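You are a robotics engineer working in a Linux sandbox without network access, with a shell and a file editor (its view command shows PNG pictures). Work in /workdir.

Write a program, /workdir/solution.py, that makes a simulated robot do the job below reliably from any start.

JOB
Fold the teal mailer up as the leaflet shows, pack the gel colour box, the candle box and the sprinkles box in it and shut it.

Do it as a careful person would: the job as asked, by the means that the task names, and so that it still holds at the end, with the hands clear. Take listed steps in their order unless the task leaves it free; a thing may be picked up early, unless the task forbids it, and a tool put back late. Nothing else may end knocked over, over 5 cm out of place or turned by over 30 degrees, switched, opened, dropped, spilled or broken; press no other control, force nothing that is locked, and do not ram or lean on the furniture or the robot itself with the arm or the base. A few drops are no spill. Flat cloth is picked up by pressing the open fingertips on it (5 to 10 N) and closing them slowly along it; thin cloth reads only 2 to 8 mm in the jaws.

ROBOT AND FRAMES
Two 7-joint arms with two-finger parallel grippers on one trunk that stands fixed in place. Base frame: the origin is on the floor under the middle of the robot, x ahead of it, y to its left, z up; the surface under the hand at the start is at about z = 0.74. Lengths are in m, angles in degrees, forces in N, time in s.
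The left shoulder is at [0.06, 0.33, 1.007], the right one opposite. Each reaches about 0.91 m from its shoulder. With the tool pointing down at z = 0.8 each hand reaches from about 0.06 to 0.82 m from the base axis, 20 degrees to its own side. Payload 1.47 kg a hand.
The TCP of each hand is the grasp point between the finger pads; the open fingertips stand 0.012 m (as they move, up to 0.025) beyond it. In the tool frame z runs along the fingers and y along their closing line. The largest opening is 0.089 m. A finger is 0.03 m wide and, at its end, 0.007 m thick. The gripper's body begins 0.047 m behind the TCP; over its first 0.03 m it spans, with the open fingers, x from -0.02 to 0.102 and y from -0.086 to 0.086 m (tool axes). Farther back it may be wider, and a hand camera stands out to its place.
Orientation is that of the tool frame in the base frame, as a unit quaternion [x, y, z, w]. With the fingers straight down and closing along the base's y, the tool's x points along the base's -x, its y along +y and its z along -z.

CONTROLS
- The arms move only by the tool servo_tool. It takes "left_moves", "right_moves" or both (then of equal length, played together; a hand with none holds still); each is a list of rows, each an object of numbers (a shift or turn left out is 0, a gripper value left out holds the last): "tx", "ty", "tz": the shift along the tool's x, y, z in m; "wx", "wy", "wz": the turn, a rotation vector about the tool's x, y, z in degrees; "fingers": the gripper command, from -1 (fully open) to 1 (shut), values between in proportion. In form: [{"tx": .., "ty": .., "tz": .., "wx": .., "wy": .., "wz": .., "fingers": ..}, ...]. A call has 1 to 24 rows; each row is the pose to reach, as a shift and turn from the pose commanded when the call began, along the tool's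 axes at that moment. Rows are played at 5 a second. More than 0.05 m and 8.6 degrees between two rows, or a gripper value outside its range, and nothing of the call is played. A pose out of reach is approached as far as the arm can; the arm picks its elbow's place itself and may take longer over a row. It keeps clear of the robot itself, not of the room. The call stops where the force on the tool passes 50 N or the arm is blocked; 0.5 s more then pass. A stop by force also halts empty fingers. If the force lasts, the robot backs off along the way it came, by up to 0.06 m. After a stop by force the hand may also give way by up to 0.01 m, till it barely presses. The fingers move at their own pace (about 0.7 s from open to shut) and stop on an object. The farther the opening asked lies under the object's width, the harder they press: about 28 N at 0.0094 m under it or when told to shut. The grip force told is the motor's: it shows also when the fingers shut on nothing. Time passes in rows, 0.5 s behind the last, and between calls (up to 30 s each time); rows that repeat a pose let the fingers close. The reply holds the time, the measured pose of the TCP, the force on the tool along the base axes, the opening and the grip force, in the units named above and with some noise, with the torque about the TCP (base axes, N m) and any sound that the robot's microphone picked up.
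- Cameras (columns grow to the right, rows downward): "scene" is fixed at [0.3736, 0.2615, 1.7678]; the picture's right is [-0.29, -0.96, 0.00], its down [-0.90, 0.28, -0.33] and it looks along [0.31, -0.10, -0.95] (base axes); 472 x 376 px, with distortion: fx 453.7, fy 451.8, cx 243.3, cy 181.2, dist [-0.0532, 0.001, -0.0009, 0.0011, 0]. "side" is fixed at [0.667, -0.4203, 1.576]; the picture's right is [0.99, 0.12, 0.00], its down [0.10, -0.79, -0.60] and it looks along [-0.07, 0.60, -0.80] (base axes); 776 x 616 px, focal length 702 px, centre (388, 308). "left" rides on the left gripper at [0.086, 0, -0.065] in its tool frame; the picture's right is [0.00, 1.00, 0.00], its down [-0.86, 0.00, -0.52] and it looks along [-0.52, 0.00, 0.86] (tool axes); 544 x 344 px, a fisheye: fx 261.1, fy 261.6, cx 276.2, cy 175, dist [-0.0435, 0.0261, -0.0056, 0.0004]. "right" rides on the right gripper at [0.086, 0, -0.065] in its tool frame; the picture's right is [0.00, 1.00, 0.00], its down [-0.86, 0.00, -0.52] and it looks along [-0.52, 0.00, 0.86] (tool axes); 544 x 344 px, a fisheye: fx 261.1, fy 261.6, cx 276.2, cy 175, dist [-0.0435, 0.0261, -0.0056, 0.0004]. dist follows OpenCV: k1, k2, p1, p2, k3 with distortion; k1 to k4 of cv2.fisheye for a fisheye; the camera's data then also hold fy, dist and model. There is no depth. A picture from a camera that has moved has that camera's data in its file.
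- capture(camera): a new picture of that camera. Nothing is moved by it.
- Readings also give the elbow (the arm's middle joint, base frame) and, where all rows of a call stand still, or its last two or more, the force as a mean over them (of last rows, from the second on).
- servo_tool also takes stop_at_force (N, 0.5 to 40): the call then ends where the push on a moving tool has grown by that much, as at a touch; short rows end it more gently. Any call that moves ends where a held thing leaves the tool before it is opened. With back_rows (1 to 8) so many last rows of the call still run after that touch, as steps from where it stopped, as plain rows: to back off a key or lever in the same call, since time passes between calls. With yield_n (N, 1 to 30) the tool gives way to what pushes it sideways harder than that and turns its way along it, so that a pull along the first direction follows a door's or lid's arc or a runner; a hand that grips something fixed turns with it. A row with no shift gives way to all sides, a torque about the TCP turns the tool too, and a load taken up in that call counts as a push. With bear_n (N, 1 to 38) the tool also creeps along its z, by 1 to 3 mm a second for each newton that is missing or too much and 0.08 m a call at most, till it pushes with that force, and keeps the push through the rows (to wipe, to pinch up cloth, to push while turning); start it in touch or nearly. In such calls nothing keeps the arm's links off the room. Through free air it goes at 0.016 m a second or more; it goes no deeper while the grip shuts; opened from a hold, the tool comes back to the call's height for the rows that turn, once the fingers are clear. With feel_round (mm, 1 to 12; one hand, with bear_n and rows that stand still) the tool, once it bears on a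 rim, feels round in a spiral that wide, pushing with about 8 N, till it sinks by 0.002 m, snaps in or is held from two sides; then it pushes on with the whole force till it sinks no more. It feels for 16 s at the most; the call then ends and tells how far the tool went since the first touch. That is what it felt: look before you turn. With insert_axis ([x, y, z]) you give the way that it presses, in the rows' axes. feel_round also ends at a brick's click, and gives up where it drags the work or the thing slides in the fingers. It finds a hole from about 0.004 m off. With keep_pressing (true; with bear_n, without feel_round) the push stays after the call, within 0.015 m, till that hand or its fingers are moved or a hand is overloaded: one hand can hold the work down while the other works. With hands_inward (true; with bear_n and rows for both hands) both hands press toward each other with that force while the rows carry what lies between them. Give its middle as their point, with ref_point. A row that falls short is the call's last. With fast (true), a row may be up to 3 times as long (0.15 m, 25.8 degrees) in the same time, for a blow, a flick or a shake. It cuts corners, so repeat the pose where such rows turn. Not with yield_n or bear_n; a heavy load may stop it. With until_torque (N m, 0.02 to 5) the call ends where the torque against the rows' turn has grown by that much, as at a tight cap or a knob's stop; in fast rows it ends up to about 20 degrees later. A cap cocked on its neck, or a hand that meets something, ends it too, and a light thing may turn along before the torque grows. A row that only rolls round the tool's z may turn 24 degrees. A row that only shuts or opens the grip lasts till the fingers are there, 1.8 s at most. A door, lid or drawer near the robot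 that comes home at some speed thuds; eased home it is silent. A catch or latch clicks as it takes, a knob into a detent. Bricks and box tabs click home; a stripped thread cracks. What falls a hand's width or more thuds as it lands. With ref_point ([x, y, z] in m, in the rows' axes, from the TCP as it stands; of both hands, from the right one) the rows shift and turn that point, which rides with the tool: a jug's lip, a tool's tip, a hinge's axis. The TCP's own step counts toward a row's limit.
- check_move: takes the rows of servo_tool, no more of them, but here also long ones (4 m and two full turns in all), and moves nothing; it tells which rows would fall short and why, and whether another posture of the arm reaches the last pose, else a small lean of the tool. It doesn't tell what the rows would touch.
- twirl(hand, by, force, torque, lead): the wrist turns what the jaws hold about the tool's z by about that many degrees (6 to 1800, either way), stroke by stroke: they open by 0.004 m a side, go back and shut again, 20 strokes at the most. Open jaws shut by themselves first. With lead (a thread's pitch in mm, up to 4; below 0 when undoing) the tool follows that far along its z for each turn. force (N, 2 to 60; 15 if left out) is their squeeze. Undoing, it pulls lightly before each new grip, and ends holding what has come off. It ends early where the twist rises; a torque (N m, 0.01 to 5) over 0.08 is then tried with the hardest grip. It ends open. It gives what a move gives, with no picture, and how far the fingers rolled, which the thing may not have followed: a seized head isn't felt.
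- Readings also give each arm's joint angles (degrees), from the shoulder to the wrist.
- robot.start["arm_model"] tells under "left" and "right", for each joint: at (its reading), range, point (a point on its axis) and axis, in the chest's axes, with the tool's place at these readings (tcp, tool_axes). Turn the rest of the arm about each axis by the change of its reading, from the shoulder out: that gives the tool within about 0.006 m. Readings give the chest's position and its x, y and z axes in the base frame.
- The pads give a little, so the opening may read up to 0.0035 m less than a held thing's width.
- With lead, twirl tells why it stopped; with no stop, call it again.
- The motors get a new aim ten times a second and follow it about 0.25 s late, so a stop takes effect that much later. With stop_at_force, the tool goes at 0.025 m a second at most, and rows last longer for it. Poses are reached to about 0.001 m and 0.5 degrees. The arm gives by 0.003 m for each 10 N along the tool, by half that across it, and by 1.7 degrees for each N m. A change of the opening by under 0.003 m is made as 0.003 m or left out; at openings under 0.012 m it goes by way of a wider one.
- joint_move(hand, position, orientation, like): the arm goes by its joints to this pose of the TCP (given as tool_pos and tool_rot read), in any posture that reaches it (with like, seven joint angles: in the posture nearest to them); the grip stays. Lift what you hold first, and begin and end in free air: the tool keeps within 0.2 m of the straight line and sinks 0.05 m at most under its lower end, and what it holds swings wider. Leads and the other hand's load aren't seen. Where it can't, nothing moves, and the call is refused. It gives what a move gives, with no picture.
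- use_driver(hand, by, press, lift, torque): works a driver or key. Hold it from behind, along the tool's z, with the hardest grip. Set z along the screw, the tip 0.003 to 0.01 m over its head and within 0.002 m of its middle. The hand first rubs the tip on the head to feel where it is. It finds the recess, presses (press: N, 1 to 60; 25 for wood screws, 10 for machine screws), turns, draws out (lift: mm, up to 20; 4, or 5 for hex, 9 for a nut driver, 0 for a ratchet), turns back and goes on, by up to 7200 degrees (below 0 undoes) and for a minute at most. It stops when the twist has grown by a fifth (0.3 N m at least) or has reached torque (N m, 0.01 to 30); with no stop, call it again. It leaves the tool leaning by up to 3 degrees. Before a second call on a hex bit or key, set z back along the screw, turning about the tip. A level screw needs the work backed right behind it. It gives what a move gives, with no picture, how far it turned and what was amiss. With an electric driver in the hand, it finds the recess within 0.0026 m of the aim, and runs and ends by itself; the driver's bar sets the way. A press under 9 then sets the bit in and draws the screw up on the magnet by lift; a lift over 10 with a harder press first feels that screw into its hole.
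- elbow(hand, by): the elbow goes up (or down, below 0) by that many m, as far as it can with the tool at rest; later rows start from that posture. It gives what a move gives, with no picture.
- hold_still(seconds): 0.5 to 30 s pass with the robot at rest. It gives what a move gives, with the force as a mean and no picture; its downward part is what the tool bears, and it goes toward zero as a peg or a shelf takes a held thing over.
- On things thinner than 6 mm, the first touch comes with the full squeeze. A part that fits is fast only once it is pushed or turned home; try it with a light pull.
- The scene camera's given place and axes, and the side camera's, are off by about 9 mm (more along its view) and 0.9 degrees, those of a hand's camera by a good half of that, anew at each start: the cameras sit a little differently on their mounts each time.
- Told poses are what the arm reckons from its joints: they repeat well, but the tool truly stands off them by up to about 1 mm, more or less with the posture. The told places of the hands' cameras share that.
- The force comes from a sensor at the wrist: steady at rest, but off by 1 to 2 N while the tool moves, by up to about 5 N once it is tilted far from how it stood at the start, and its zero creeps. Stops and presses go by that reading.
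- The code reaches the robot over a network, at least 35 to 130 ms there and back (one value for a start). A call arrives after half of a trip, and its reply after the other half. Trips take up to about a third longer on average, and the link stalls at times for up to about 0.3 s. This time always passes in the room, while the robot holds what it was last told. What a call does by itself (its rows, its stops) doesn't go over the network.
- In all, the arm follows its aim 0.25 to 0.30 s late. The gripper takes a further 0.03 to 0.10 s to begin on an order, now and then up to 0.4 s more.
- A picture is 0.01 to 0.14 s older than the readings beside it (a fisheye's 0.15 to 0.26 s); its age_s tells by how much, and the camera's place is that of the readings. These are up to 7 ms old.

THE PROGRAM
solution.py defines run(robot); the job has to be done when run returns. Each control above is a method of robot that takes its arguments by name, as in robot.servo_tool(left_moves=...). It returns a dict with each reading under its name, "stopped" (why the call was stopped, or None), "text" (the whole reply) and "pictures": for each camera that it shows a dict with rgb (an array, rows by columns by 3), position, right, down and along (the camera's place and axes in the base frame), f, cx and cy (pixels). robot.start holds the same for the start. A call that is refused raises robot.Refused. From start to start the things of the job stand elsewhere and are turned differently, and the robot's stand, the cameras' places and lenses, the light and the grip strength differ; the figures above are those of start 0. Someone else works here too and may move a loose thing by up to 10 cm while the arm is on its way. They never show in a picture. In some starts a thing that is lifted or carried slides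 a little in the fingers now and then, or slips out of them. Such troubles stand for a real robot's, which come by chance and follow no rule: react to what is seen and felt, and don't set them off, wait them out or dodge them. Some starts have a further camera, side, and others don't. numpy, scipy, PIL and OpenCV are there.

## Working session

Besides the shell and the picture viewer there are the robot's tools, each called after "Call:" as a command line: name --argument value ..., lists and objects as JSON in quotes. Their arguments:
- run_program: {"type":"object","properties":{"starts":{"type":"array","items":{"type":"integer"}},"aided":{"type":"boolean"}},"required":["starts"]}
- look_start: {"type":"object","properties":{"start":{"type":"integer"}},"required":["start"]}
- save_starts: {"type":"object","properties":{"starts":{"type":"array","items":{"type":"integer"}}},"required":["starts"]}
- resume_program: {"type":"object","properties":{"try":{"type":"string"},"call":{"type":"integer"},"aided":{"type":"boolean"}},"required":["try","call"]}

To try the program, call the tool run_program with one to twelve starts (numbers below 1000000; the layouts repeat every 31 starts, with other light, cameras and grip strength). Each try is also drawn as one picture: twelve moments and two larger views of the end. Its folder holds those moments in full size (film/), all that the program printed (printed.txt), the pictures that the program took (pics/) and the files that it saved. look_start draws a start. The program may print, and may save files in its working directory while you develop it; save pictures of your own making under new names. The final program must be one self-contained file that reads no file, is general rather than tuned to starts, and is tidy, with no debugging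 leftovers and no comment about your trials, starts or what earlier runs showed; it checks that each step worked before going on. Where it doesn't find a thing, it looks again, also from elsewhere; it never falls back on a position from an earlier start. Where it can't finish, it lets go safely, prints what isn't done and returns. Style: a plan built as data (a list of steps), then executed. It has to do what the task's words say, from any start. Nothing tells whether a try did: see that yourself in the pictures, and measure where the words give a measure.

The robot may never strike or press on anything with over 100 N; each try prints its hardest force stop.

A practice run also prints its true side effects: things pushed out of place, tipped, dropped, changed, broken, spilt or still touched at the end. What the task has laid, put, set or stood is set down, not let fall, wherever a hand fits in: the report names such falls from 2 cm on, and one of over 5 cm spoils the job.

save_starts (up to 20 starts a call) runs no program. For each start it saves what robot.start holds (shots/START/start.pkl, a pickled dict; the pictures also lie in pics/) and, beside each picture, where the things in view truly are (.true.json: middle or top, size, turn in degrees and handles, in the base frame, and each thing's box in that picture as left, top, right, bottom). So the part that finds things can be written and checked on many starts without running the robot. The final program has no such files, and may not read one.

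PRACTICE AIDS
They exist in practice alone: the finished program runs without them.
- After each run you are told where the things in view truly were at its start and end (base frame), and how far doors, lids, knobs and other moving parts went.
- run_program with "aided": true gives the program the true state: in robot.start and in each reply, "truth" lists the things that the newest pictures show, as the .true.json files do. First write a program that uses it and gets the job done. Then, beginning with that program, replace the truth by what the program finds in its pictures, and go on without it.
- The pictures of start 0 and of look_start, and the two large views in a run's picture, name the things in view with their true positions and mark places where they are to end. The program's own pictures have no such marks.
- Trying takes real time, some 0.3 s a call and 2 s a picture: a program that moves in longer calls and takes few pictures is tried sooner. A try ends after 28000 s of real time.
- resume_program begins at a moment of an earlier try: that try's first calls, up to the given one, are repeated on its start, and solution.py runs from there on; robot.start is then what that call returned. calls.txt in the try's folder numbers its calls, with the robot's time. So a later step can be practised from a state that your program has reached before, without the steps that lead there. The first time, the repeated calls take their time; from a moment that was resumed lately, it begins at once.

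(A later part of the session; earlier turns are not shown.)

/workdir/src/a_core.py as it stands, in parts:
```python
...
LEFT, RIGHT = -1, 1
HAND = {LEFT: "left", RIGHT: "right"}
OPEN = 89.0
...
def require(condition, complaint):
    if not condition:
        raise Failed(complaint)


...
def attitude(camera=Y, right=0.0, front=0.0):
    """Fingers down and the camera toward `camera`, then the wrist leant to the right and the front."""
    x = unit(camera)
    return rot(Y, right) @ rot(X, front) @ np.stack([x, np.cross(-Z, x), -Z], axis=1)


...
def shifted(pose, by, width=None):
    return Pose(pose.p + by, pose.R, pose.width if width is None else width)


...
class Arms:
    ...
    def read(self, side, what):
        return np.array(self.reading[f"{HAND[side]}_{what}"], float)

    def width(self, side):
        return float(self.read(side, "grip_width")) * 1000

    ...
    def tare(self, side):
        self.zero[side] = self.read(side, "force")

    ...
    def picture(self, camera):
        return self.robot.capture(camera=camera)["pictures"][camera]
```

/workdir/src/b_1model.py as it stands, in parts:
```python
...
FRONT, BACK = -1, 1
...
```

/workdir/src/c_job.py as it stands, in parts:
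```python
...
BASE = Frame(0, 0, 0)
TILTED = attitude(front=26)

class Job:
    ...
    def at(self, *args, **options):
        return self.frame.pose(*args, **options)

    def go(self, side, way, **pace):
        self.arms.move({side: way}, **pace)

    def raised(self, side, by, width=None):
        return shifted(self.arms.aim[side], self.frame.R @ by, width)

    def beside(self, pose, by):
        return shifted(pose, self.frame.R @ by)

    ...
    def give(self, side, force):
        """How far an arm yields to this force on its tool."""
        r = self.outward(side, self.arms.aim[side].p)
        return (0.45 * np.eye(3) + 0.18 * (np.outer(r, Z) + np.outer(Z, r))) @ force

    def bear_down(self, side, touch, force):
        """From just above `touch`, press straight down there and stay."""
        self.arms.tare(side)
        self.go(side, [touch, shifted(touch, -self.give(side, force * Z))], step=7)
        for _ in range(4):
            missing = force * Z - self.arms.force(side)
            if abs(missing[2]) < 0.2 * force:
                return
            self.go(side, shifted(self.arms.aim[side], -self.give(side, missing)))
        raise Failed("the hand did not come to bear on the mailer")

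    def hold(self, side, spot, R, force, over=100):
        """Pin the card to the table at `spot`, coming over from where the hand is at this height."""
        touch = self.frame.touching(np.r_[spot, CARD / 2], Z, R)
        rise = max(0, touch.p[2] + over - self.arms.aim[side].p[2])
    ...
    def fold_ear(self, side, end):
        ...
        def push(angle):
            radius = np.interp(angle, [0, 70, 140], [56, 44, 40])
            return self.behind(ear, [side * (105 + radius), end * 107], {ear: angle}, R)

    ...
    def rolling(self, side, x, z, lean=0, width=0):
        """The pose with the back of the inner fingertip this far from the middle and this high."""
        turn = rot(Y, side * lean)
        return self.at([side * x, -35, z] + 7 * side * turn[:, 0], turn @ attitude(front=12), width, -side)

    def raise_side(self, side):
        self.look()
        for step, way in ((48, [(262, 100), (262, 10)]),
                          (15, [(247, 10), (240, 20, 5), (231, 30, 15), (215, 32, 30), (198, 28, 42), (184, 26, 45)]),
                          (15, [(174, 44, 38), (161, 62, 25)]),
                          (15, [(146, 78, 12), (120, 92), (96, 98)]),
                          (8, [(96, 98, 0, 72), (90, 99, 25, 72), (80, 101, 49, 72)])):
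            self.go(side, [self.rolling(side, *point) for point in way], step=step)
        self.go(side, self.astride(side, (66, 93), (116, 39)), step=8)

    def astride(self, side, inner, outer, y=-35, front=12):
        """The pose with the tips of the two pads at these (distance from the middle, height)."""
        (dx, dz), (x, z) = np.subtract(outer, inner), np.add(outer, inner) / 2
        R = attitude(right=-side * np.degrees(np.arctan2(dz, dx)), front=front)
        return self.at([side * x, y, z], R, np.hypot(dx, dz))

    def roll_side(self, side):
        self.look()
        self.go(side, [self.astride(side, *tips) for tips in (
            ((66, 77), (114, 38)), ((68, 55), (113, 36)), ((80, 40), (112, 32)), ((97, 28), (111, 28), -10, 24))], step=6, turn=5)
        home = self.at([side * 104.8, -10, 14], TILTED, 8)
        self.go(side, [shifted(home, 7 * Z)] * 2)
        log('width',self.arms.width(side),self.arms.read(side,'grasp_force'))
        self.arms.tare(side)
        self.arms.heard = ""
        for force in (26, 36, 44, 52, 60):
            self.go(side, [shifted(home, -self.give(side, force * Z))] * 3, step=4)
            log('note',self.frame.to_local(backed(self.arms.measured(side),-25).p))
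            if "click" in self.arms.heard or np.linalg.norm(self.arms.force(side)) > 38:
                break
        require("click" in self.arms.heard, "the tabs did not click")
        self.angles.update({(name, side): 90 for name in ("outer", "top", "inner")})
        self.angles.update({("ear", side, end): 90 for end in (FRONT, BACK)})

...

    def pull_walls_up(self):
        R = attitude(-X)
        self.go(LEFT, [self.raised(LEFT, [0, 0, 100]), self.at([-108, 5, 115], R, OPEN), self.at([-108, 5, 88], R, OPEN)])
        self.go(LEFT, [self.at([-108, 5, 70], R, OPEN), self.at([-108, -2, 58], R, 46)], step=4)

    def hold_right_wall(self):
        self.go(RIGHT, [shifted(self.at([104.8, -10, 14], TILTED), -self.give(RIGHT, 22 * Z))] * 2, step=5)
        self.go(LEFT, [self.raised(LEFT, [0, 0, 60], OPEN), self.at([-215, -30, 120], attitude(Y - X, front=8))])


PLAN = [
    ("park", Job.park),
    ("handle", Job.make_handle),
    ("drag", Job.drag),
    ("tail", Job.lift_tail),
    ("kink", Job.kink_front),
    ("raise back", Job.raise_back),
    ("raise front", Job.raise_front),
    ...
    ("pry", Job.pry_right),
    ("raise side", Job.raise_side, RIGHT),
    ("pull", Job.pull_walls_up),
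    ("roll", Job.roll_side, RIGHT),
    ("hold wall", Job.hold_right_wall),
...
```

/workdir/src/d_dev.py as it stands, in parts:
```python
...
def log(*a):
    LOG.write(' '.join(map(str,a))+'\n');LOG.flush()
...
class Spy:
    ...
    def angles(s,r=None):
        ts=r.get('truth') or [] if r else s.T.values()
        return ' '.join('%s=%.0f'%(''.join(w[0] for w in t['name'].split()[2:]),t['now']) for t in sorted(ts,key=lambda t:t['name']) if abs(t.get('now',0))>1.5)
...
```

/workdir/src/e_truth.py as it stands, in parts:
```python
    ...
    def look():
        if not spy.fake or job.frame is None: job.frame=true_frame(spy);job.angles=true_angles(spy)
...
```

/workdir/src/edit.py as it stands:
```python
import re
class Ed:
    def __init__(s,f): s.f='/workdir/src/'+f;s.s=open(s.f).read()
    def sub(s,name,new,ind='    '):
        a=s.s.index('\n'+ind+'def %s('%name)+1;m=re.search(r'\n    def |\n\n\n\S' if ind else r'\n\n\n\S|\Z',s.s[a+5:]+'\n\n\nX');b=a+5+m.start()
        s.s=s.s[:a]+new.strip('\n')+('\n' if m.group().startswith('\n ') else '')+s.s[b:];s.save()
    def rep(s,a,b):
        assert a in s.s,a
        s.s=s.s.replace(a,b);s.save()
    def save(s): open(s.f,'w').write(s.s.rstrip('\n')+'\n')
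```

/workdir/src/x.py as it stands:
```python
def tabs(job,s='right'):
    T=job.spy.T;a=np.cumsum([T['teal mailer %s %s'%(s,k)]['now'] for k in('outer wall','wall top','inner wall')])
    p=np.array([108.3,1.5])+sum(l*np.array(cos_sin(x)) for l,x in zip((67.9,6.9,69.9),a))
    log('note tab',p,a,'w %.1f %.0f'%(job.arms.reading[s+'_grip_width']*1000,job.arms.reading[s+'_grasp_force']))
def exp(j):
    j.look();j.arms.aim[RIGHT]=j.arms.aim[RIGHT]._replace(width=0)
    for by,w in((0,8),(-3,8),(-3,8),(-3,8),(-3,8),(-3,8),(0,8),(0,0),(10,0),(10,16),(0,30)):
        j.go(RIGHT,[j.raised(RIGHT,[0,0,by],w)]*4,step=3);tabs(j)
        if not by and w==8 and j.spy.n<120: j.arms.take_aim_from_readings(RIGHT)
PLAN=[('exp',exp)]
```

```bash
cd /workdir/src; cat > /tmp/p.py <<'EOF'
from edit import Ed
e=Ed('c_job.py')
e.rep("[side * x, -35, z] + 7","[side * x, -8, z] + 7")
e.rep("y=-35, front=12):","y=-8, front=24):")
e.rep("((97, 28), (111, 28), -10, 24))","((81, 28), (111, 28)))")
e.rep("((66, 77), (114, 38)), ((68, 55), (113, 36)), ((80, 40), (112, 32))","((66, 79), (114, 38)), ((68, 57), (113, 36)), ((78, 40), (112, 32))")
e.rep("self.astride(side, (66, 93), (116, 39))","self.astride(side, (67, 93), (118, 40), front=18)")
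e.rep("(146, 78, 12), (120, 92), (96, 98)]","(146, 77, 15), (122, 89, 8)]")
e.rep("[(96, 98, 0, 72), (90, 99, 25, 72), (80, 101, 49, 72)]","[(106, 93, 0, 30), (96, 95, 0, 74), (90, 96, 25, 74), (80, 98, 47, 74)]")
e.rep("TILTED = attitude(front=26)","TILTED = attitude(front=24)")
a=e.s.index("        home = self.at([side * 104.8");b=e.s.index('        require("click"')
e.rep(e.s[a:b],'''        self.arms.tare(side)
        self.arms.heard = ""
        home = self.at([side * 104.8, -8, 13], TILTED, 9)
        press = shifted(home, -self.give(side, 30 * Z))
        for wide, narrow in ((30, 8), (14, 9.5), (14, 6), (26, 8), (14, 11), (14, 3)):
            self.go(side, [self.beside(press, [-side * (wide - 11) / 2, 0, z])._replace(width=wide) for z in (0.6, 0.4, 0.2, 0)], step=5)
            tabs(self,HAND[side])
            self.go(side, [shifted(press, -z * Z, narrow) for z in np.linspace(0, 1, 6)], step=3)
            tabs(self,HAND[side])
            if "click" in self.arms.heard:
                break
''')
e.rep("self.at([104.8, -10, 14], TILTED)","self.at([104.8, -8, 13], TILTED)")
e=Ed('e_truth.py')
e.s+=open('x.py').read().split('def exp')[0].replace("    T=job","    if job.spy.fake: return\n    T=job");e.save()
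EOF
PYTHONPATH=. python3 /tmp/p.py; ./mk "0,None"; for g in 455,140 475,165 455,220 ; do GOAL="($g,-90)" python3 fake.py 14; done;  ./rs 035_start14 94 14 None
```

```text
14 time 295 calls 123 ('l', [-15, -25, -9, 133, -79, -18, -77], [31, 16, 20, 165, 107, 54, 103]) ('r', [-19, -8, -48, 76, -71, -36, -110], [74, 65, 39, 147, 162, 61, 112])
14 time 295 calls 123 ('l', [-27, -23, -4, 133, -80, -19, -82], [25, 18, 29, 164, 105, 54, 100]) ('r', [-17, -2, -39, 67, -37, -41, -106], [77, 70, 41, 142, 155, 59, 111])
14 time 295 calls 123 ('l', [-28, -33, -26, 133, -98, -7, -122], [39, 19, 32, 172, 137, 60, 90]) ('r', [-13, 4, -55, 65, -25, -49, -107], [103, 70, 46, 138, 160, 56, 112])
```

Call:
resume_program --try "035_start14" --call 94 --aided true

```text
start 14: the program ran to its end; ended at 265 s after 25 calls; force stops 0; side effects: prize box left front ear is still touched; prize box left back ear is still touched; prize box right side is still touched; prize box right roll is still touched; prize box right inner is still touched; picture: runs/037_start14/film.png
truly, at the start (base frame, m): teal mailer middle [0.506, 0.13, 0.741], turned -87.0 degrees; gel colour box middle [0.45, -0.387, 0.757], turned 148.0 degrees; teal mailer inside top [0.51, 0.13, 0.743], turned -87.0 degrees; candle box middle [0.552, -0.234, 0.757], turned 149.0 degrees; sprinkles box middle [0.501, -0.31, 0.758], turned 142.0 degrees; black slate board middle [0.501, -0.31, 0.744], turned 146.0 degrees; teal mailer front wall middle [0.406, 0.124, 0.741], turned to 0.0 degrees (shut 90.0, open 0.0); teal mailer right front ear middle [0.415, -0.011, 0.741], turned to -0.0 degrees (shut 90.0, open 0.0); teal mailer right outer wall middle [0.515, -0.012, 0.741], turned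 to 0.0 degrees (shut 90.0, open 0.0); teal mailer back wall middle [0.607, 0.136, 0.741], turned to -0.0 degrees (shut 90.0, open 0.0); teal mailer left front ear middle [0.399, 0.259, 0.741], turned to -0.0 degrees (shut 90.0, open 0.0); teal mailer right wall top middle [0.517, -0.05, 0.741], turned to 0.0 degrees (shut 90.0, open 0.0); teal mailer left outer wall middle [0.498, 0.272, 0.741], turned to 0.0 degrees (shut 90.0, open 0.0); teal mailer right back ear middle [0.613, 0.001, 0.741], turned to 0.0 degrees (shut 90.0, open 0.0); teal mailer right inner wall middle [0.519, -0.086, 0.741], turned to 0.0 degrees (shut 90.0, open 0.0); teal mailer left wall top middle [0.495, 0.309, 0.741], turned to 0.0 degrees (shut 90.0, open 0.0)
truly, at the end (base frame, m): teal mailer middle [0.474, 0.173, 0.742], turned -88.0 degrees; gel colour box middle [0.45, -0.387, 0.757], turned 148.0 degrees; teal mailer inside top [0.478, 0.174, 0.743], turned -88.0 degrees; candle box middle [0.552, -0.234, 0.757], turned 149.0 degrees; sprinkles box middle [0.501, -0.31, 0.758], turned 142.0 degrees; teal mailer right inner wall middle [0.477, 0.073, 0.778], turned to 108.3 degrees (shut 90.0, open 0.0); teal mailer right outer wall middle [0.478, 0.065, 0.776], turned to 89.8 degrees (shut 90.0, open 0.0); teal mailer right wall top middle [0.477, 0.068, 0.811], turned to 69.6 degrees (shut 90.0, open 0.0); teal mailer right back ear middle [0.516, 0.07, 0.776], turned to 89.6 degrees (shut 90.0, open 0.0); teal mailer left front ear middle [0.433, 0.28, 0.775], turned to 83.8 degrees (shut 90.0, open 0.0); teal mailer left back ear middle [0.509, 0.282, 0.776], turned to 85.2 degrees (shut 90.0, open 0.0); teal mailer left outer wall middle [0.469, 0.316, 0.742], turned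 to 0.0 degrees (shut 90.0, open 0.0); teal mailer left lid wing middle [0.546, 0.299, 0.875], turned to 0.0 degrees (shut 90.0, open 0.0); teal mailer front wall middle [0.407, 0.171, 0.775], turned to 89.0 degrees (shut 90.0, open 0.0); teal mailer left wall top middle [0.467, 0.353, 0.742], turned to 3.6 degrees (shut 90.0, open 0.0); teal mailer back wall middle [0.543, 0.176, 0.776], turned to 85.6 degrees (shut 90.0, open 0.0)
truly, parts that move: teal mailer front wall turns from 90 (shut) to 0 (open) degrees: 0 at the start, 0 to 89 on the way, 89 at the end; teal mailer right front ear turns from 90 (shut) to 0 (open) degrees: -0 at the start, -0 to 97.2 on the way, 89.6 at the end; teal mailer right outer wall turns from 90 (shut) to 0 (open) degrees: 0 at the start, 0 to 92.9 on the way, 89.8 at the end; teal mailer back wall turns from 90 (shut) to 0 (open) degrees: -0 at the start, -0 to 85.6 on the way, 85.6 at the end; teal mailer left front ear turns from 90 (shut) to 0 (open) degrees: -0 at the start, -0 to 87 on the way, 83.8 at the end; teal mailer right wall top turns from 90 (shut) to 0 (open) degrees: 0 at the start, 0 to 70.5 on the way, 69.6 at the end; teal mailer left outer wall turns from 90 (shut) to 0 (open) degrees: 0 at the start, 0 to 0 on the way, 0 at the end; teal mailer right back ear turns from 90 (shut) to 0 (open) degrees: 0 at the start, 0 to 96.5 on the way, 89.6 at the end
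```

```bash
cd /workdir/src; ./lg 037_start14 95 150
```

```text
#95 t223 raise_side:7 m475,163,741/-88/0 bw=60 fw=68 lbe=86 lfe=87 liw=19 lwt=4 rfe=89 riw=30 rwt=2 L -1,-3,22 R 0,-1,0
#96 t226 raise_side:7 rbe=88 riw=64 row=6 rwt=15 L -1,-3,21 R 7,0,1
#97 t227 raise_side:7 row=36 L -1,-3,21 R 5,0,1
#98 t229 raise_side:7 riw=41 row=73 rwt=8 L -1,-3,21 R 1,-1,0
#99 t232 raise_side:7 bw=61 rbe=91 rfe=90 riw=50 row=90 rwt=9 L -1,-3,22 R 2,0,1
#100 t233 raise_side:8 rbe=92 rfe=91 riw=58 rwt=8 L -1,-2,21 R 3,1,3
#102 t236 pull_walls_up:2 m477,175,741/-89/0 rbe=96 rfe=97 riw=50 row=93 rwt=10 L 0,0,0 R 1,0,1
#103 t238 pull_walls_up:3 lfe=85 rbe=91 rfe=92 riw=53 row=90 rwt=11 L 0,0,3 R 2,0,0 stopped in row 7 (left hand): the held thing left the tool; the commanded pose is now 
#104 t239 pull_walls_up:3 lfe=86 rbe=90 rfe=90 L 0,0,5 R 2,0,0
#106 t243 roll_side:2 fw=88 riw=138 rwt=15 L -1,0,5 R -2,-1,3
#107 t245 roll_side:9 m477,175,742/-89/0 riw=134 rwt=26 L 0,0,4 R -4,3,30
note tab [81. 9.9] [ 90.4 116.3 250.1] w 30.0 0
#108 t248 roll_side:11 m475,172,741/-89/0 lbe=84 lfe=83 riw=122 rwt=54 L 0,-1,5 R -3,0,30
note tab [98.4 3.6] [ 90.4 144.6 266.9] w 12.5 11
#109 t250 roll_side:9 riw=105 rwt=70 L -1,0,4 R 0,-2,25
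note tab [96.7 2.1] [ 89.6 160.1 265.4] w 15.2 2
#110 t251 roll_side:11 riw=106 L 0,-1,5 R -3,1,26
note tab [96.8 2.1] [ 89.7 159.8 265.6] w 14.1 12
#111 t253 roll_side:9 riw=105 L -1,0,4 R 0,-1,26
note tab [96.7 2.1] [ 89.6 160.1 265.4] w 14.8 2
#112 t255 roll_side:11 m474,173,741/-88/0 fw=89 riw=107 L 0,-1,5 R -2,-2,26
note tab [97.3 2.1] [ 89.7 159.4 266. ] w 13.7 18
#113 t256 roll_side:9 lbe=85 rbe=91 rfe=91 rwt=69 L -1,0,4 R 13,-6,28
note tab [97.6 2. ] [ 90.5 159.8 267. ] w 25.8 0
#114 t258 roll_side:11 lfe=84 rbe=90 rfe=90 rwt=70 L -1,-1,5 R -1,-2,26
note tab [97.7 2.1] [ 89.7 159.3 266.3] w 13.3 14
#115 t260 roll_side:9 L -1,0,4 R 1,-1,26
note tab [97.8 2. ] [ 89.7 159.7 266.4] w 14.4 0
#116 t262 roll_side:11 L 0,0,4 R -4,0,26
note tab [97.8 2.1] [ 89.7 159.4 266.4] w 13.3 4
#117 t263 roll_side:9 L -1,0,4 R 0,-2,25
note tab [97.8 2.1] [ 89.7 159.4 266.4] w 12.9 4
#118 t265 roll_side:11 m474,173,742/-88/0 riw=108 L 0,0,5 R -3,0,26
note tab [99.3 2. ] [ 89.8 159.4 267.7] w 12.2 21
```

```bash
cd /workdir/src; cat > /tmp/p.py <<'EOF'
from edit import Ed
e=Ed('c_job.py')
e.rep("[side * x, -8, z] + 7","[side * x, 0, z] + 7")
e.rep("y=-8, front=24):","front=26):")
e.rep("[side * x, y, z], R, np.hypot","[side * x, 0, z], R, np.hypot")
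e.rep("TILTED = attitude(front=24)","TILTED = attitude(front=26)")
e.rep("self.go(side, self.astride(side, (67, 93), (118, 40), front=18), step=8)","self.go(side, [self.astride(side, (67, 93), (118, 40), 19), self.astride(side, (65, 87), (116, 39))], step=8)")
e.sub('roll_side','''
    def roll_side(self, side):
        self.go(side, [self.astride(side, *tips) for tips in (
            ((66, 78), (114, 38)), ((68, 58), (113, 36)), ((80, 40), (112, 32)), ((97, 28), (111, 28)))], step=6, turn=5)
        self.arms.tare(side)
        self.arms.heard = ""
        home = self.at([side * 104.8, 0, 14], TILTED, 8)
        self.go(side, [shifted(home, 9 * Z)] * 2)
        for force in (20, 30, 38, 46, 54):
            self.go(side, [shifted(home, -self.give(side, force * Z))] * 3, step=4)
            tabs(self,HAND[side])
            if "click" in self.arms.heard or np.linalg.norm(self.arms.read(side, "force")) > 38:
                break
        require("click" in self.arms.heard, "the tabs did not click")
        self.angles.update({(name, side): 90 for name in ("outer", "top", "inner")})
        self.angles.update({("ear", side, end): 90 for end in (FRONT, BACK)})
''')
e.rep("self.at([104.8, -8, 13], TILTED)","self.at([104.8, 0, 14], TILTED)")
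EOF
PYTHONPATH=. python3 /tmp/p.py;  ./rs 035_start14 94 14 None
```

```text
(no output)
```

Call:
resume_program --try "035_start14" --call 94 --aided true

```text
start 14: the program ran to its end; ended at 238 s after 12 calls; force stops 1, the hardest at 55 N; side effects: prize box left back ear is still touched; prize box right inner is still touched; picture: runs/038_start14/film.png
truly, at the start (base frame, m): teal mailer middle [0.506, 0.13, 0.741], turned -87.0 degrees; gel colour box middle [0.45, -0.387, 0.757], turned 148.0 degrees; teal mailer inside top [0.51, 0.13, 0.743], turned -87.0 degrees; candle box middle [0.552, -0.234, 0.757], turned 149.0 degrees; sprinkles box middle [0.501, -0.31, 0.758], turned 142.0 degrees; black slate board middle [0.501, -0.31, 0.744], turned 146.0 degrees; teal mailer front wall middle [0.406, 0.124, 0.741], turned to 0.0 degrees (shut 90.0, open 0.0); teal mailer right front ear middle [0.415, -0.011, 0.741], turned to -0.0 degrees (shut 90.0, open 0.0); teal mailer right outer wall middle [0.515, -0.012, 0.741], turned to 0.0 degrees (shut 90.0, open 0.0); teal mailer back wall middle [0.607, 0.136, 0.741], turned to -0.0 degrees (shut 90.0, open 0.0); teal mailer left front ear middle [0.399, 0.259, 0.741], turned to -0.0 degrees (shut 90.0, open 0.0); teal mailer right wall top middle [0.517, -0.05, 0.741], turned to 0.0 degrees (shut 90.0, open 0.0); teal mailer left outer wall middle [0.498, 0.272, 0.741], turned to 0.0 degrees (shut 90.0, open 0.0); teal mailer right back ear middle [0.613, 0.001, 0.741], turned to 0.0 degrees (shut 90.0, open 0.0); teal mailer right inner wall middle [0.519, -0.086, 0.741], turned to 0.0 degrees (shut 90.0, open 0.0); teal mailer left wall top middle [0.495, 0.309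, 0.741], turned to 0.0 degrees (shut 90.0, open 0.0)
truly, at the end (base frame, m): teal mailer middle [0.468, 0.174, 0.741], turned -85.0 degrees; gel colour box middle [0.45, -0.387, 0.757], turned 148.0 degrees; teal mailer inside top [0.472, 0.174, 0.743], turned -85.0 degrees; candle box middle [0.552, -0.234, 0.757], turned 149.0 degrees; sprinkles box middle [0.501, -0.31, 0.758], turned 142.0 degrees; teal mailer right wall top middle [0.478, 0.073, 0.813], turned to 5.4 degrees (shut 90.0, open 0.0); teal mailer right inner wall middle [0.475, 0.106, 0.824], turned to 65.8 degrees (shut 90.0, open 0.0); teal mailer left back ear middle [0.515, 0.282, 0.785], turned to 92.7 degrees (shut 90.0, open 0.0); teal mailer right outer wall middle [0.478, 0.069, 0.776], turned to 95.2 degrees (shut 90.0, open 0.0); teal mailer right front ear middle [0.426, 0.071, 0.783], turned to 103.2 degrees (shut 90.0, open 0.0); teal mailer right back ear middle [0.535, 0.08, 0.785], turned to 100.3 degrees (shut 90.0, open 0.0); teal mailer left front ear middle [0.407, 0.275, 0.783], turned to 86.8 degrees (shut 90.0, open 0.0); teal mailer left outer wall middle [0.455, 0.315, 0.742], turned to 0.1 degrees (shut 90.0, open 0.0); teal mailer left lid wing middle [0.589, 0.308, 0.858], turned to 0.0 degrees (shut 90.0, open 0.0); teal mailer left wall top middle [0.452, 0.353, 0.742], turned to 3.6 degrees (shut 90.0, open 0.0); teal mailer back wall middle [0.551, 0.181, 0.771], turned to 60.4 degrees (shut 90.0, open 0.0)
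truly, parts that move: teal mailer front wall turns from 90 (shut) to 0 (open) degrees: 0 at the start, 0 to 67.8 on the way, 67.8 at the end; teal mailer right front ear turns from 90 (shut) to 0 (open) degrees: -0 at the start, -0 to 111.5 on the way, 103.2 at the end; teal mailer right outer wall turns from 90 (shut) to 0 (open) degrees: 0 at the start, 0 to 98 on the way, 95.2 at the end; teal mailer back wall turns from 90 (shut) to 0 (open) degrees: -0 at the start, -0 to 60.7 on the way, 60.4 at the end; teal mailer left front ear turns from 90 (shut) to 0 (open) degrees: -0 at the start, -0 to 87 on the way, 86.8 at the end; teal mailer right wall top turns from 90 (shut) to 0 (open) degrees: 0 at the start, 0 to 15.3 on the way, 5.4 at the end; teal mailer left outer wall turns from 90 (shut) to 0 (open) degrees: 0 at the start, 0 to 0.1 on the way, 0.1 at the end; teal mailer right back ear turns from 90 (shut) to 0 (open) degrees: 0 at the start, 0 to 106 on the way, 100.3 at the end
```

```bash
cd /workdir/src; ./lg 038_start14 99 150
```

```text
#99 t231 raise_side:7 rbe=97 rfe=98 riw=45 row=93 L -1,-3,22 R 2,0,0
#100 t232 raise_side:8 rbe=105 rfe=110 riw=56 row=98 L -1,-3,22 R 5,0,6
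#102 t234 pull_walls_up:2 m474,169,741/-88/0 riw=57 rwt=7 L 0,0,0 R 3,0,5
#103 t236 pull_walls_up:3 m468,168,741/-84/0 bw=61 lbe=90 rbe=106 rfe=111 L -2,9,19 R 2,-2,5
#105 t238 roll_side:1 m468,174,741/-85/0 bw=60 lbe=92 rbe=100 rfe=103 riw=66 row=95 rwt=5 L -1,0,3 R 1,-2,6 stopped in row 7 (right hand): the force on the tool passed it
```

```bash
cd /workdir/src; cat > /tmp/p.py <<'EOF'
from edit import Ed
e=Ed('c_job.py')
e.sub('pull_walls_up','''
    def pull_walls_up(self):
        """Draw the front and back walls upright with a fingertip on each right ear, and clamp the left ears."""
        self.look()
        R = attitude(X)
        self.go(RIGHT, [self.at([215, -20, 110], R, OPEN), self.at([108, 5, 110], R, OPEN), self.at([108, 5, 88], R, OPEN)])
        self.go(RIGHT, [self.at([108, 5, 70], R, OPEN), self.at([108, -3, 57], R, 42)], step=4)
        self.go(LEFT, [self.raised(LEFT, [0, 0, 95]), self.at([-130, -20, 105], attitude(Y - X, front=15), 60),
                       self.at([-107, 0, 90], TILTED, 50)])
        self.look()
        grip = self.at([-105, 7, 30], attitude(front=28))
        self.go(LEFT, [grip._replace(width=40)] + [grip] * 3, step=20)
        log('width',self.arms.width(LEFT),self.arms.read(LEFT,'grasp_force'))
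        self.arms.picture('left')
        self.go(RIGHT, [self.raised(RIGHT, [0, 0, 50], OPEN), self.at([215, -20, 120], attitude(X + Y, front=8))])
        self.bear_down(LEFT, grip, 18)
''')
e.rep('''    ("raise side", Job.raise_side, RIGHT),
    ("pull", Job.pull_walls_up),''','''    ("pull", Job.pull_walls_up),
    ("raise side", Job.raise_side, RIGHT),''')
e.rep("end * 107]","end * np.interp(angle, [70, 130], [107, 88])]")
e.rep("self.go(LEFT, [self.raised(LEFT, [0, 0, 60], OPEN), self.at([-215, -30, 120]","self.go(LEFT, [self.raised(LEFT, [0, 0, 8], 30)] * 2 + [self.raised(LEFT, [0, -5, 70], 50), self.at([-215, -30, 120]")
EOF
PYTHONPATH=. python3 /tmp/p.py; ./mk "0,None"; GOAL="(475,165,-90)" python3 fake.py 14; ./rs 022_start14 59 8 None
```

```text
14 time 279 calls 116 ('l', [-111, -23, -35, 133, -80, -16, -114], [56, 20, 112, 164, 140, 58, 100]) ('r', [-17, -2, -39, 67, -37, -37, -114], [76, 70, 42, 141, 166, 59, 121])
```

Call:
resume_program --try "022_start14" --call 59 --aided true

```text
start 14: the program ran to its end; ended at 280 s after 70 calls; force stops 0; side effects: prize box right side is still touched; prize box right roll is still touched; prize box right inner is still touched; prize box left side is still touched; prize box left inner is still touched; picture: runs/039_start14/film.png
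truly, at the start (base frame, m): teal mailer middle [0.506, 0.13, 0.741], turned -87.0 degrees; gel colour box middle [0.45, -0.387, 0.757], turned 148.0 degrees; teal mailer inside top [0.51, 0.13, 0.743], turned -87.0 degrees; candle box middle [0.552, -0.234, 0.757], turned 149.0 degrees; sprinkles box middle [0.501, -0.31, 0.758], turned 142.0 degrees; black slate board middle [0.501, -0.31, 0.744], turned 146.0 degrees; teal mailer front wall middle [0.406, 0.124, 0.741], turned to 0.0 degrees (shut 90.0, open 0.0); teal mailer right front ear middle [0.415, -0.011, 0.741], turned to -0.0 degrees (shut 90.0, open 0.0); teal mailer right outer wall middle [0.515, -0.012, 0.741], turned to 0.0 degrees (shut 90.0, open 0.0); teal mailer back wall middle [0.607, 0.136, 0.741], turned to -0.0 degrees (shut 90.0, open 0.0); teal mailer left front ear middle [0.399, 0.259, 0.741], turned to -0.0 degrees (shut 90.0, open 0.0); teal mailer right wall top middle [0.517, -0.05, 0.741], turned to 0.0 degrees (shut 90.0, open 0.0); teal mailer left outer wall middle [0.498, 0.272, 0.741], turned to 0.0 degrees (shut 90.0, open 0.0); teal mailer right back ear middle [0.613, 0.001, 0.741], turned to 0.0 degrees (shut 90.0, open 0.0); teal mailer right inner wall middle [0.519, -0.086, 0.741], turned to 0.0 degrees (shut 90.0, open 0.0); teal mailer left wall top middle [0.495, 0.309, 0.741], turned to 0.0 degrees (shut 90.0, open 0.0)
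truly, at the end (base frame, m): teal mailer middle [0.473, 0.162, 0.741], turned -87.0 degrees; gel colour box middle [0.45, -0.387, 0.757], turned 148.0 degrees; teal mailer inside top [0.477, 0.162, 0.743], turned -87.0 degrees; candle box middle [0.552, -0.234, 0.757], turned 149.0 degrees; sprinkles box middle [0.501, -0.31, 0.758], turned 142.0 degrees; teal mailer right inner wall middle [0.478, 0.06, 0.777], turned to 98.8 degrees (shut 90.0, open 0.0); teal mailer right outer wall middle [0.478, 0.054, 0.776], turned to 89.7 degrees (shut 90.0, open 0.0); teal mailer left inner wall middle [0.469, 0.258, 0.782], turned to 131.4 degrees (shut 90.0, open 0.0); teal mailer left wall top middle [0.469, 0.268, 0.812], turned to 34.8 degrees (shut 90.0, open 0.0); teal mailer left outer wall middle [0.469, 0.27, 0.776], turned to 90.5 degrees (shut 90.0, open 0.0); teal mailer right front ear middle [0.441, 0.055, 0.775], turned to 89.6 degrees (shut 90.0, open 0.0); teal mailer right wall top middle [0.478, 0.057, 0.81], turned to 81.6 degrees (shut 90.0, open 0.0); teal mailer left front ear middle [0.431, 0.265, 0.775], turned to 90.2 degrees (shut 90.0, open 0.0); teal mailer right back ear middle [0.514, 0.059, 0.774], turned to 89.6 degrees (shut 90.0, open 0.0); teal mailer left back ear middle [0.505, 0.268, 0.774], turned to 90.2 degrees (shut 90.0, open 0.0); teal mailer left lid wing middle [0.536, 0.288, 0.876], turned to 0.0 degrees (shut 90.0, open 0.0)
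truly, parts that move: teal mailer front wall turns from 90 (shut) to 0 (open) degrees: 0 at the start, 0 to 88.1 on the way, 88.1 at the end; teal mailer right front ear turns from 90 (shut) to 0 (open) degrees: -0 at the start, -0.5 to 158.2 on the way, 89.6 at the end; teal mailer right outer wall turns from 90 (shut) to 0 (open) degrees: 0 at the start, 0 to 90.5 on the way, 89.7 at the end; teal mailer back wall turns from 90 (shut) to 0 (open) degrees: -0 at the start, -0 to 89.9 on the way, 89.9 at the end; teal mailer left front ear turns from 90 (shut) to 0 (open) degrees: -0 at the start, -0 to 155.5 on the way, 90.2 at the end; teal mailer right wall top turns from 90 (shut) to 0 (open) degrees: 0 at the start, 0 to 81.6 on the way, 81.6 at the end; teal mailer left outer wall turns from 90 (shut) to 0 (open) degrees: 0 at the start, 0 to 90.5 on the way, 90.5 at the end; teal mailer right back ear turns from 90 (shut) to 0 (open) degrees: 0 at the start, -0.1 to 158 on the way, 89.6 at the end
```

```bash
cd /workdir/src; ./lg 039_start14 55 150 | grep -v "W fold\|pry_side\|fold_ear:1[13]"
```

```text
#61 t161 fold_ear:14 bw=65 lbe=155 L 0,0,1 R 0,1,24
#63 t167 fold_ear:16 lbe=88 L 0,0,0 R 0,1,24
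#66 t172 fold_ear:14 fw=73 lfe=156 L -1,0,0 R 0,1,24
#68 t178 fold_ear:16 lfe=88 L 0,0,0 R 0,1,24
#70 t179 change_holds:2 m475,162,742/-88/0 L 0,0,0 R 1,0,-1
#71 t182 hold:4 L 0,0,0 R 1,1,0
#72 t183 bear_down:3 m475,162,741/-88/0 L 0,-3,20 R 1,0,0
#73 t184 bear_down:8 L 0,-3,25 R 1,1,0
#76 t191 fold_ear:14 rbe=158 L 0,0,24 R 1,-1,0
#78 t197 fold_ear:16 rbe=90 L -1,0,23 R 1,-1,0
#81 t201 fold_ear:14 fw=71 rfe=158 L 0,-1,24 R 0,1,0
#83 t207 fold_ear:16 fw=70 rfe=90 L -1,-1,24 R 0,0,0
#85 t209 pry_right:1 L -1,-1,23 R 0,-1,0
#96 t226 pull_walls_up:4 lwt=4 L 0,-1,24 R -1,0,0
#97 t228 pull_walls_up:5 bw=88 fw=86 L -1,-1,24 R 0,0,4
#98 t231 pull_walls_up:6 L 0,0,0 R 0,0,4
#99 t234 pull_walls_up:10 lbe=90 lfe=90 L 0,1,1 R 0,0,4
width 2.7 25.2
#101 t236 pull_walls_up:13 m475,162,742/-87/0 bw=89 fw=87 L 0,0,1 R -1,-1,0
#102 t238 bear_down:3 m475,162,742/-88/0 lbe=89 lfe=89 L 0,0,18 R -1,0,0
#104 t240 raise_side:7 lbe=90 L 0,-1,18 R -1,-1,0
#105 t242 raise_side:7 m475,162,741/-88/0 lfe=90 rbe=88 rfe=88 riw=62 row=6 rwt=16 L -1,-1,17 R 6,0,0
#106 t244 raise_side:7 riw=60 row=36 L 0,0,16 R 5,0,2
#107 t245 raise_side:7 m475,162,742/-88/0 riw=40 row=73 rwt=9 L 0,-1,16 R 1,-1,0
#108 t248 raise_side:7 m474,162,741/-88/0 rbe=90 rfe=90 riw=47 row=90 rwt=12 L 0,-1,16 R 2,0,1
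#109 t250 raise_side:8 riw=64 rwt=17 L 0,0,15 R 2,0,1
#111 t253 roll_side:1 m475,162,741/-88/0 riw=129 rwt=39 L 0,0,16 R -1,-1,12
#112 t254 roll_side:6 riw=124 rwt=52 L 0,1,14 R 4,-5,17
#113 t256 roll_side:8 riw=120 rwt=60 L 0,1,14 R -1,1,20
note tab [101.8 2.9] [ 90.4 150.5 270. ] w 9.1 9
#114 t257 roll_side:8 riw=116 rwt=64 L -1,0,14 R -1,3,25
note tab [101.8 2.5] [ 90.2 154.5 270. ] w 9.1 9
#115 t258 roll_side:8 m474,162,741/-88/0 riw=100 rwt=80 L 0,1,14 R -4,5,28
note tab [101.9 0.7] [ 89.7 169.7 270. ] w 9.5 9
#116 t260 roll_side:8 rwt=81 L 0,1,13 R -3,6,33 heard: click, click
note tab [101.9 0.7] [ 89.7 170.3 270. ] w 9.5 9
#118 t261 hold_right_wall:1 riw=99 L 0,0,14 R -1,1,18
#119 t264 hold_right_wall:2 m474,162,742/-88/0 bw=90 fw=88 L 0,0,0 R 0,0,19
#121 t267 raise_side:7 L 0,0,0 R 0,0,19
#122 t269 raise_side:7 lbe=88 lfe=88 liw=59 low=8 lwt=15 L -4,0,1 R 0,0,18
#123 t271 raise_side:7 m474,162,741/-88/0 liw=52 low=39 lwt=14 L -4,0,3 R 0,1,19
#124 t272 raise_side:7 m474,162,742/-88/1 lbe=89 liw=36 low=73 lwt=10 L -1,0,0 R 0,0,19
#125 t275 raise_side:7 m474,162,742/-88/0 lbe=90 lfe=90 liw=46 low=90 lwt=12 L -2,0,1 R 0,0,19
#126 t276 raise_side:8 m474,162,741/-88/0 liw=64 lwt=17 L -1,1,2 R 0,1,19
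#128 t280 roll_side:1 m473,162,741/-87/0 liw=132 lwt=34 rwt=82 L 2,1,3 R -1,-1,18 left hand out of reach, approached as far as the arm can: row 10 (row 10: the arm would 
```

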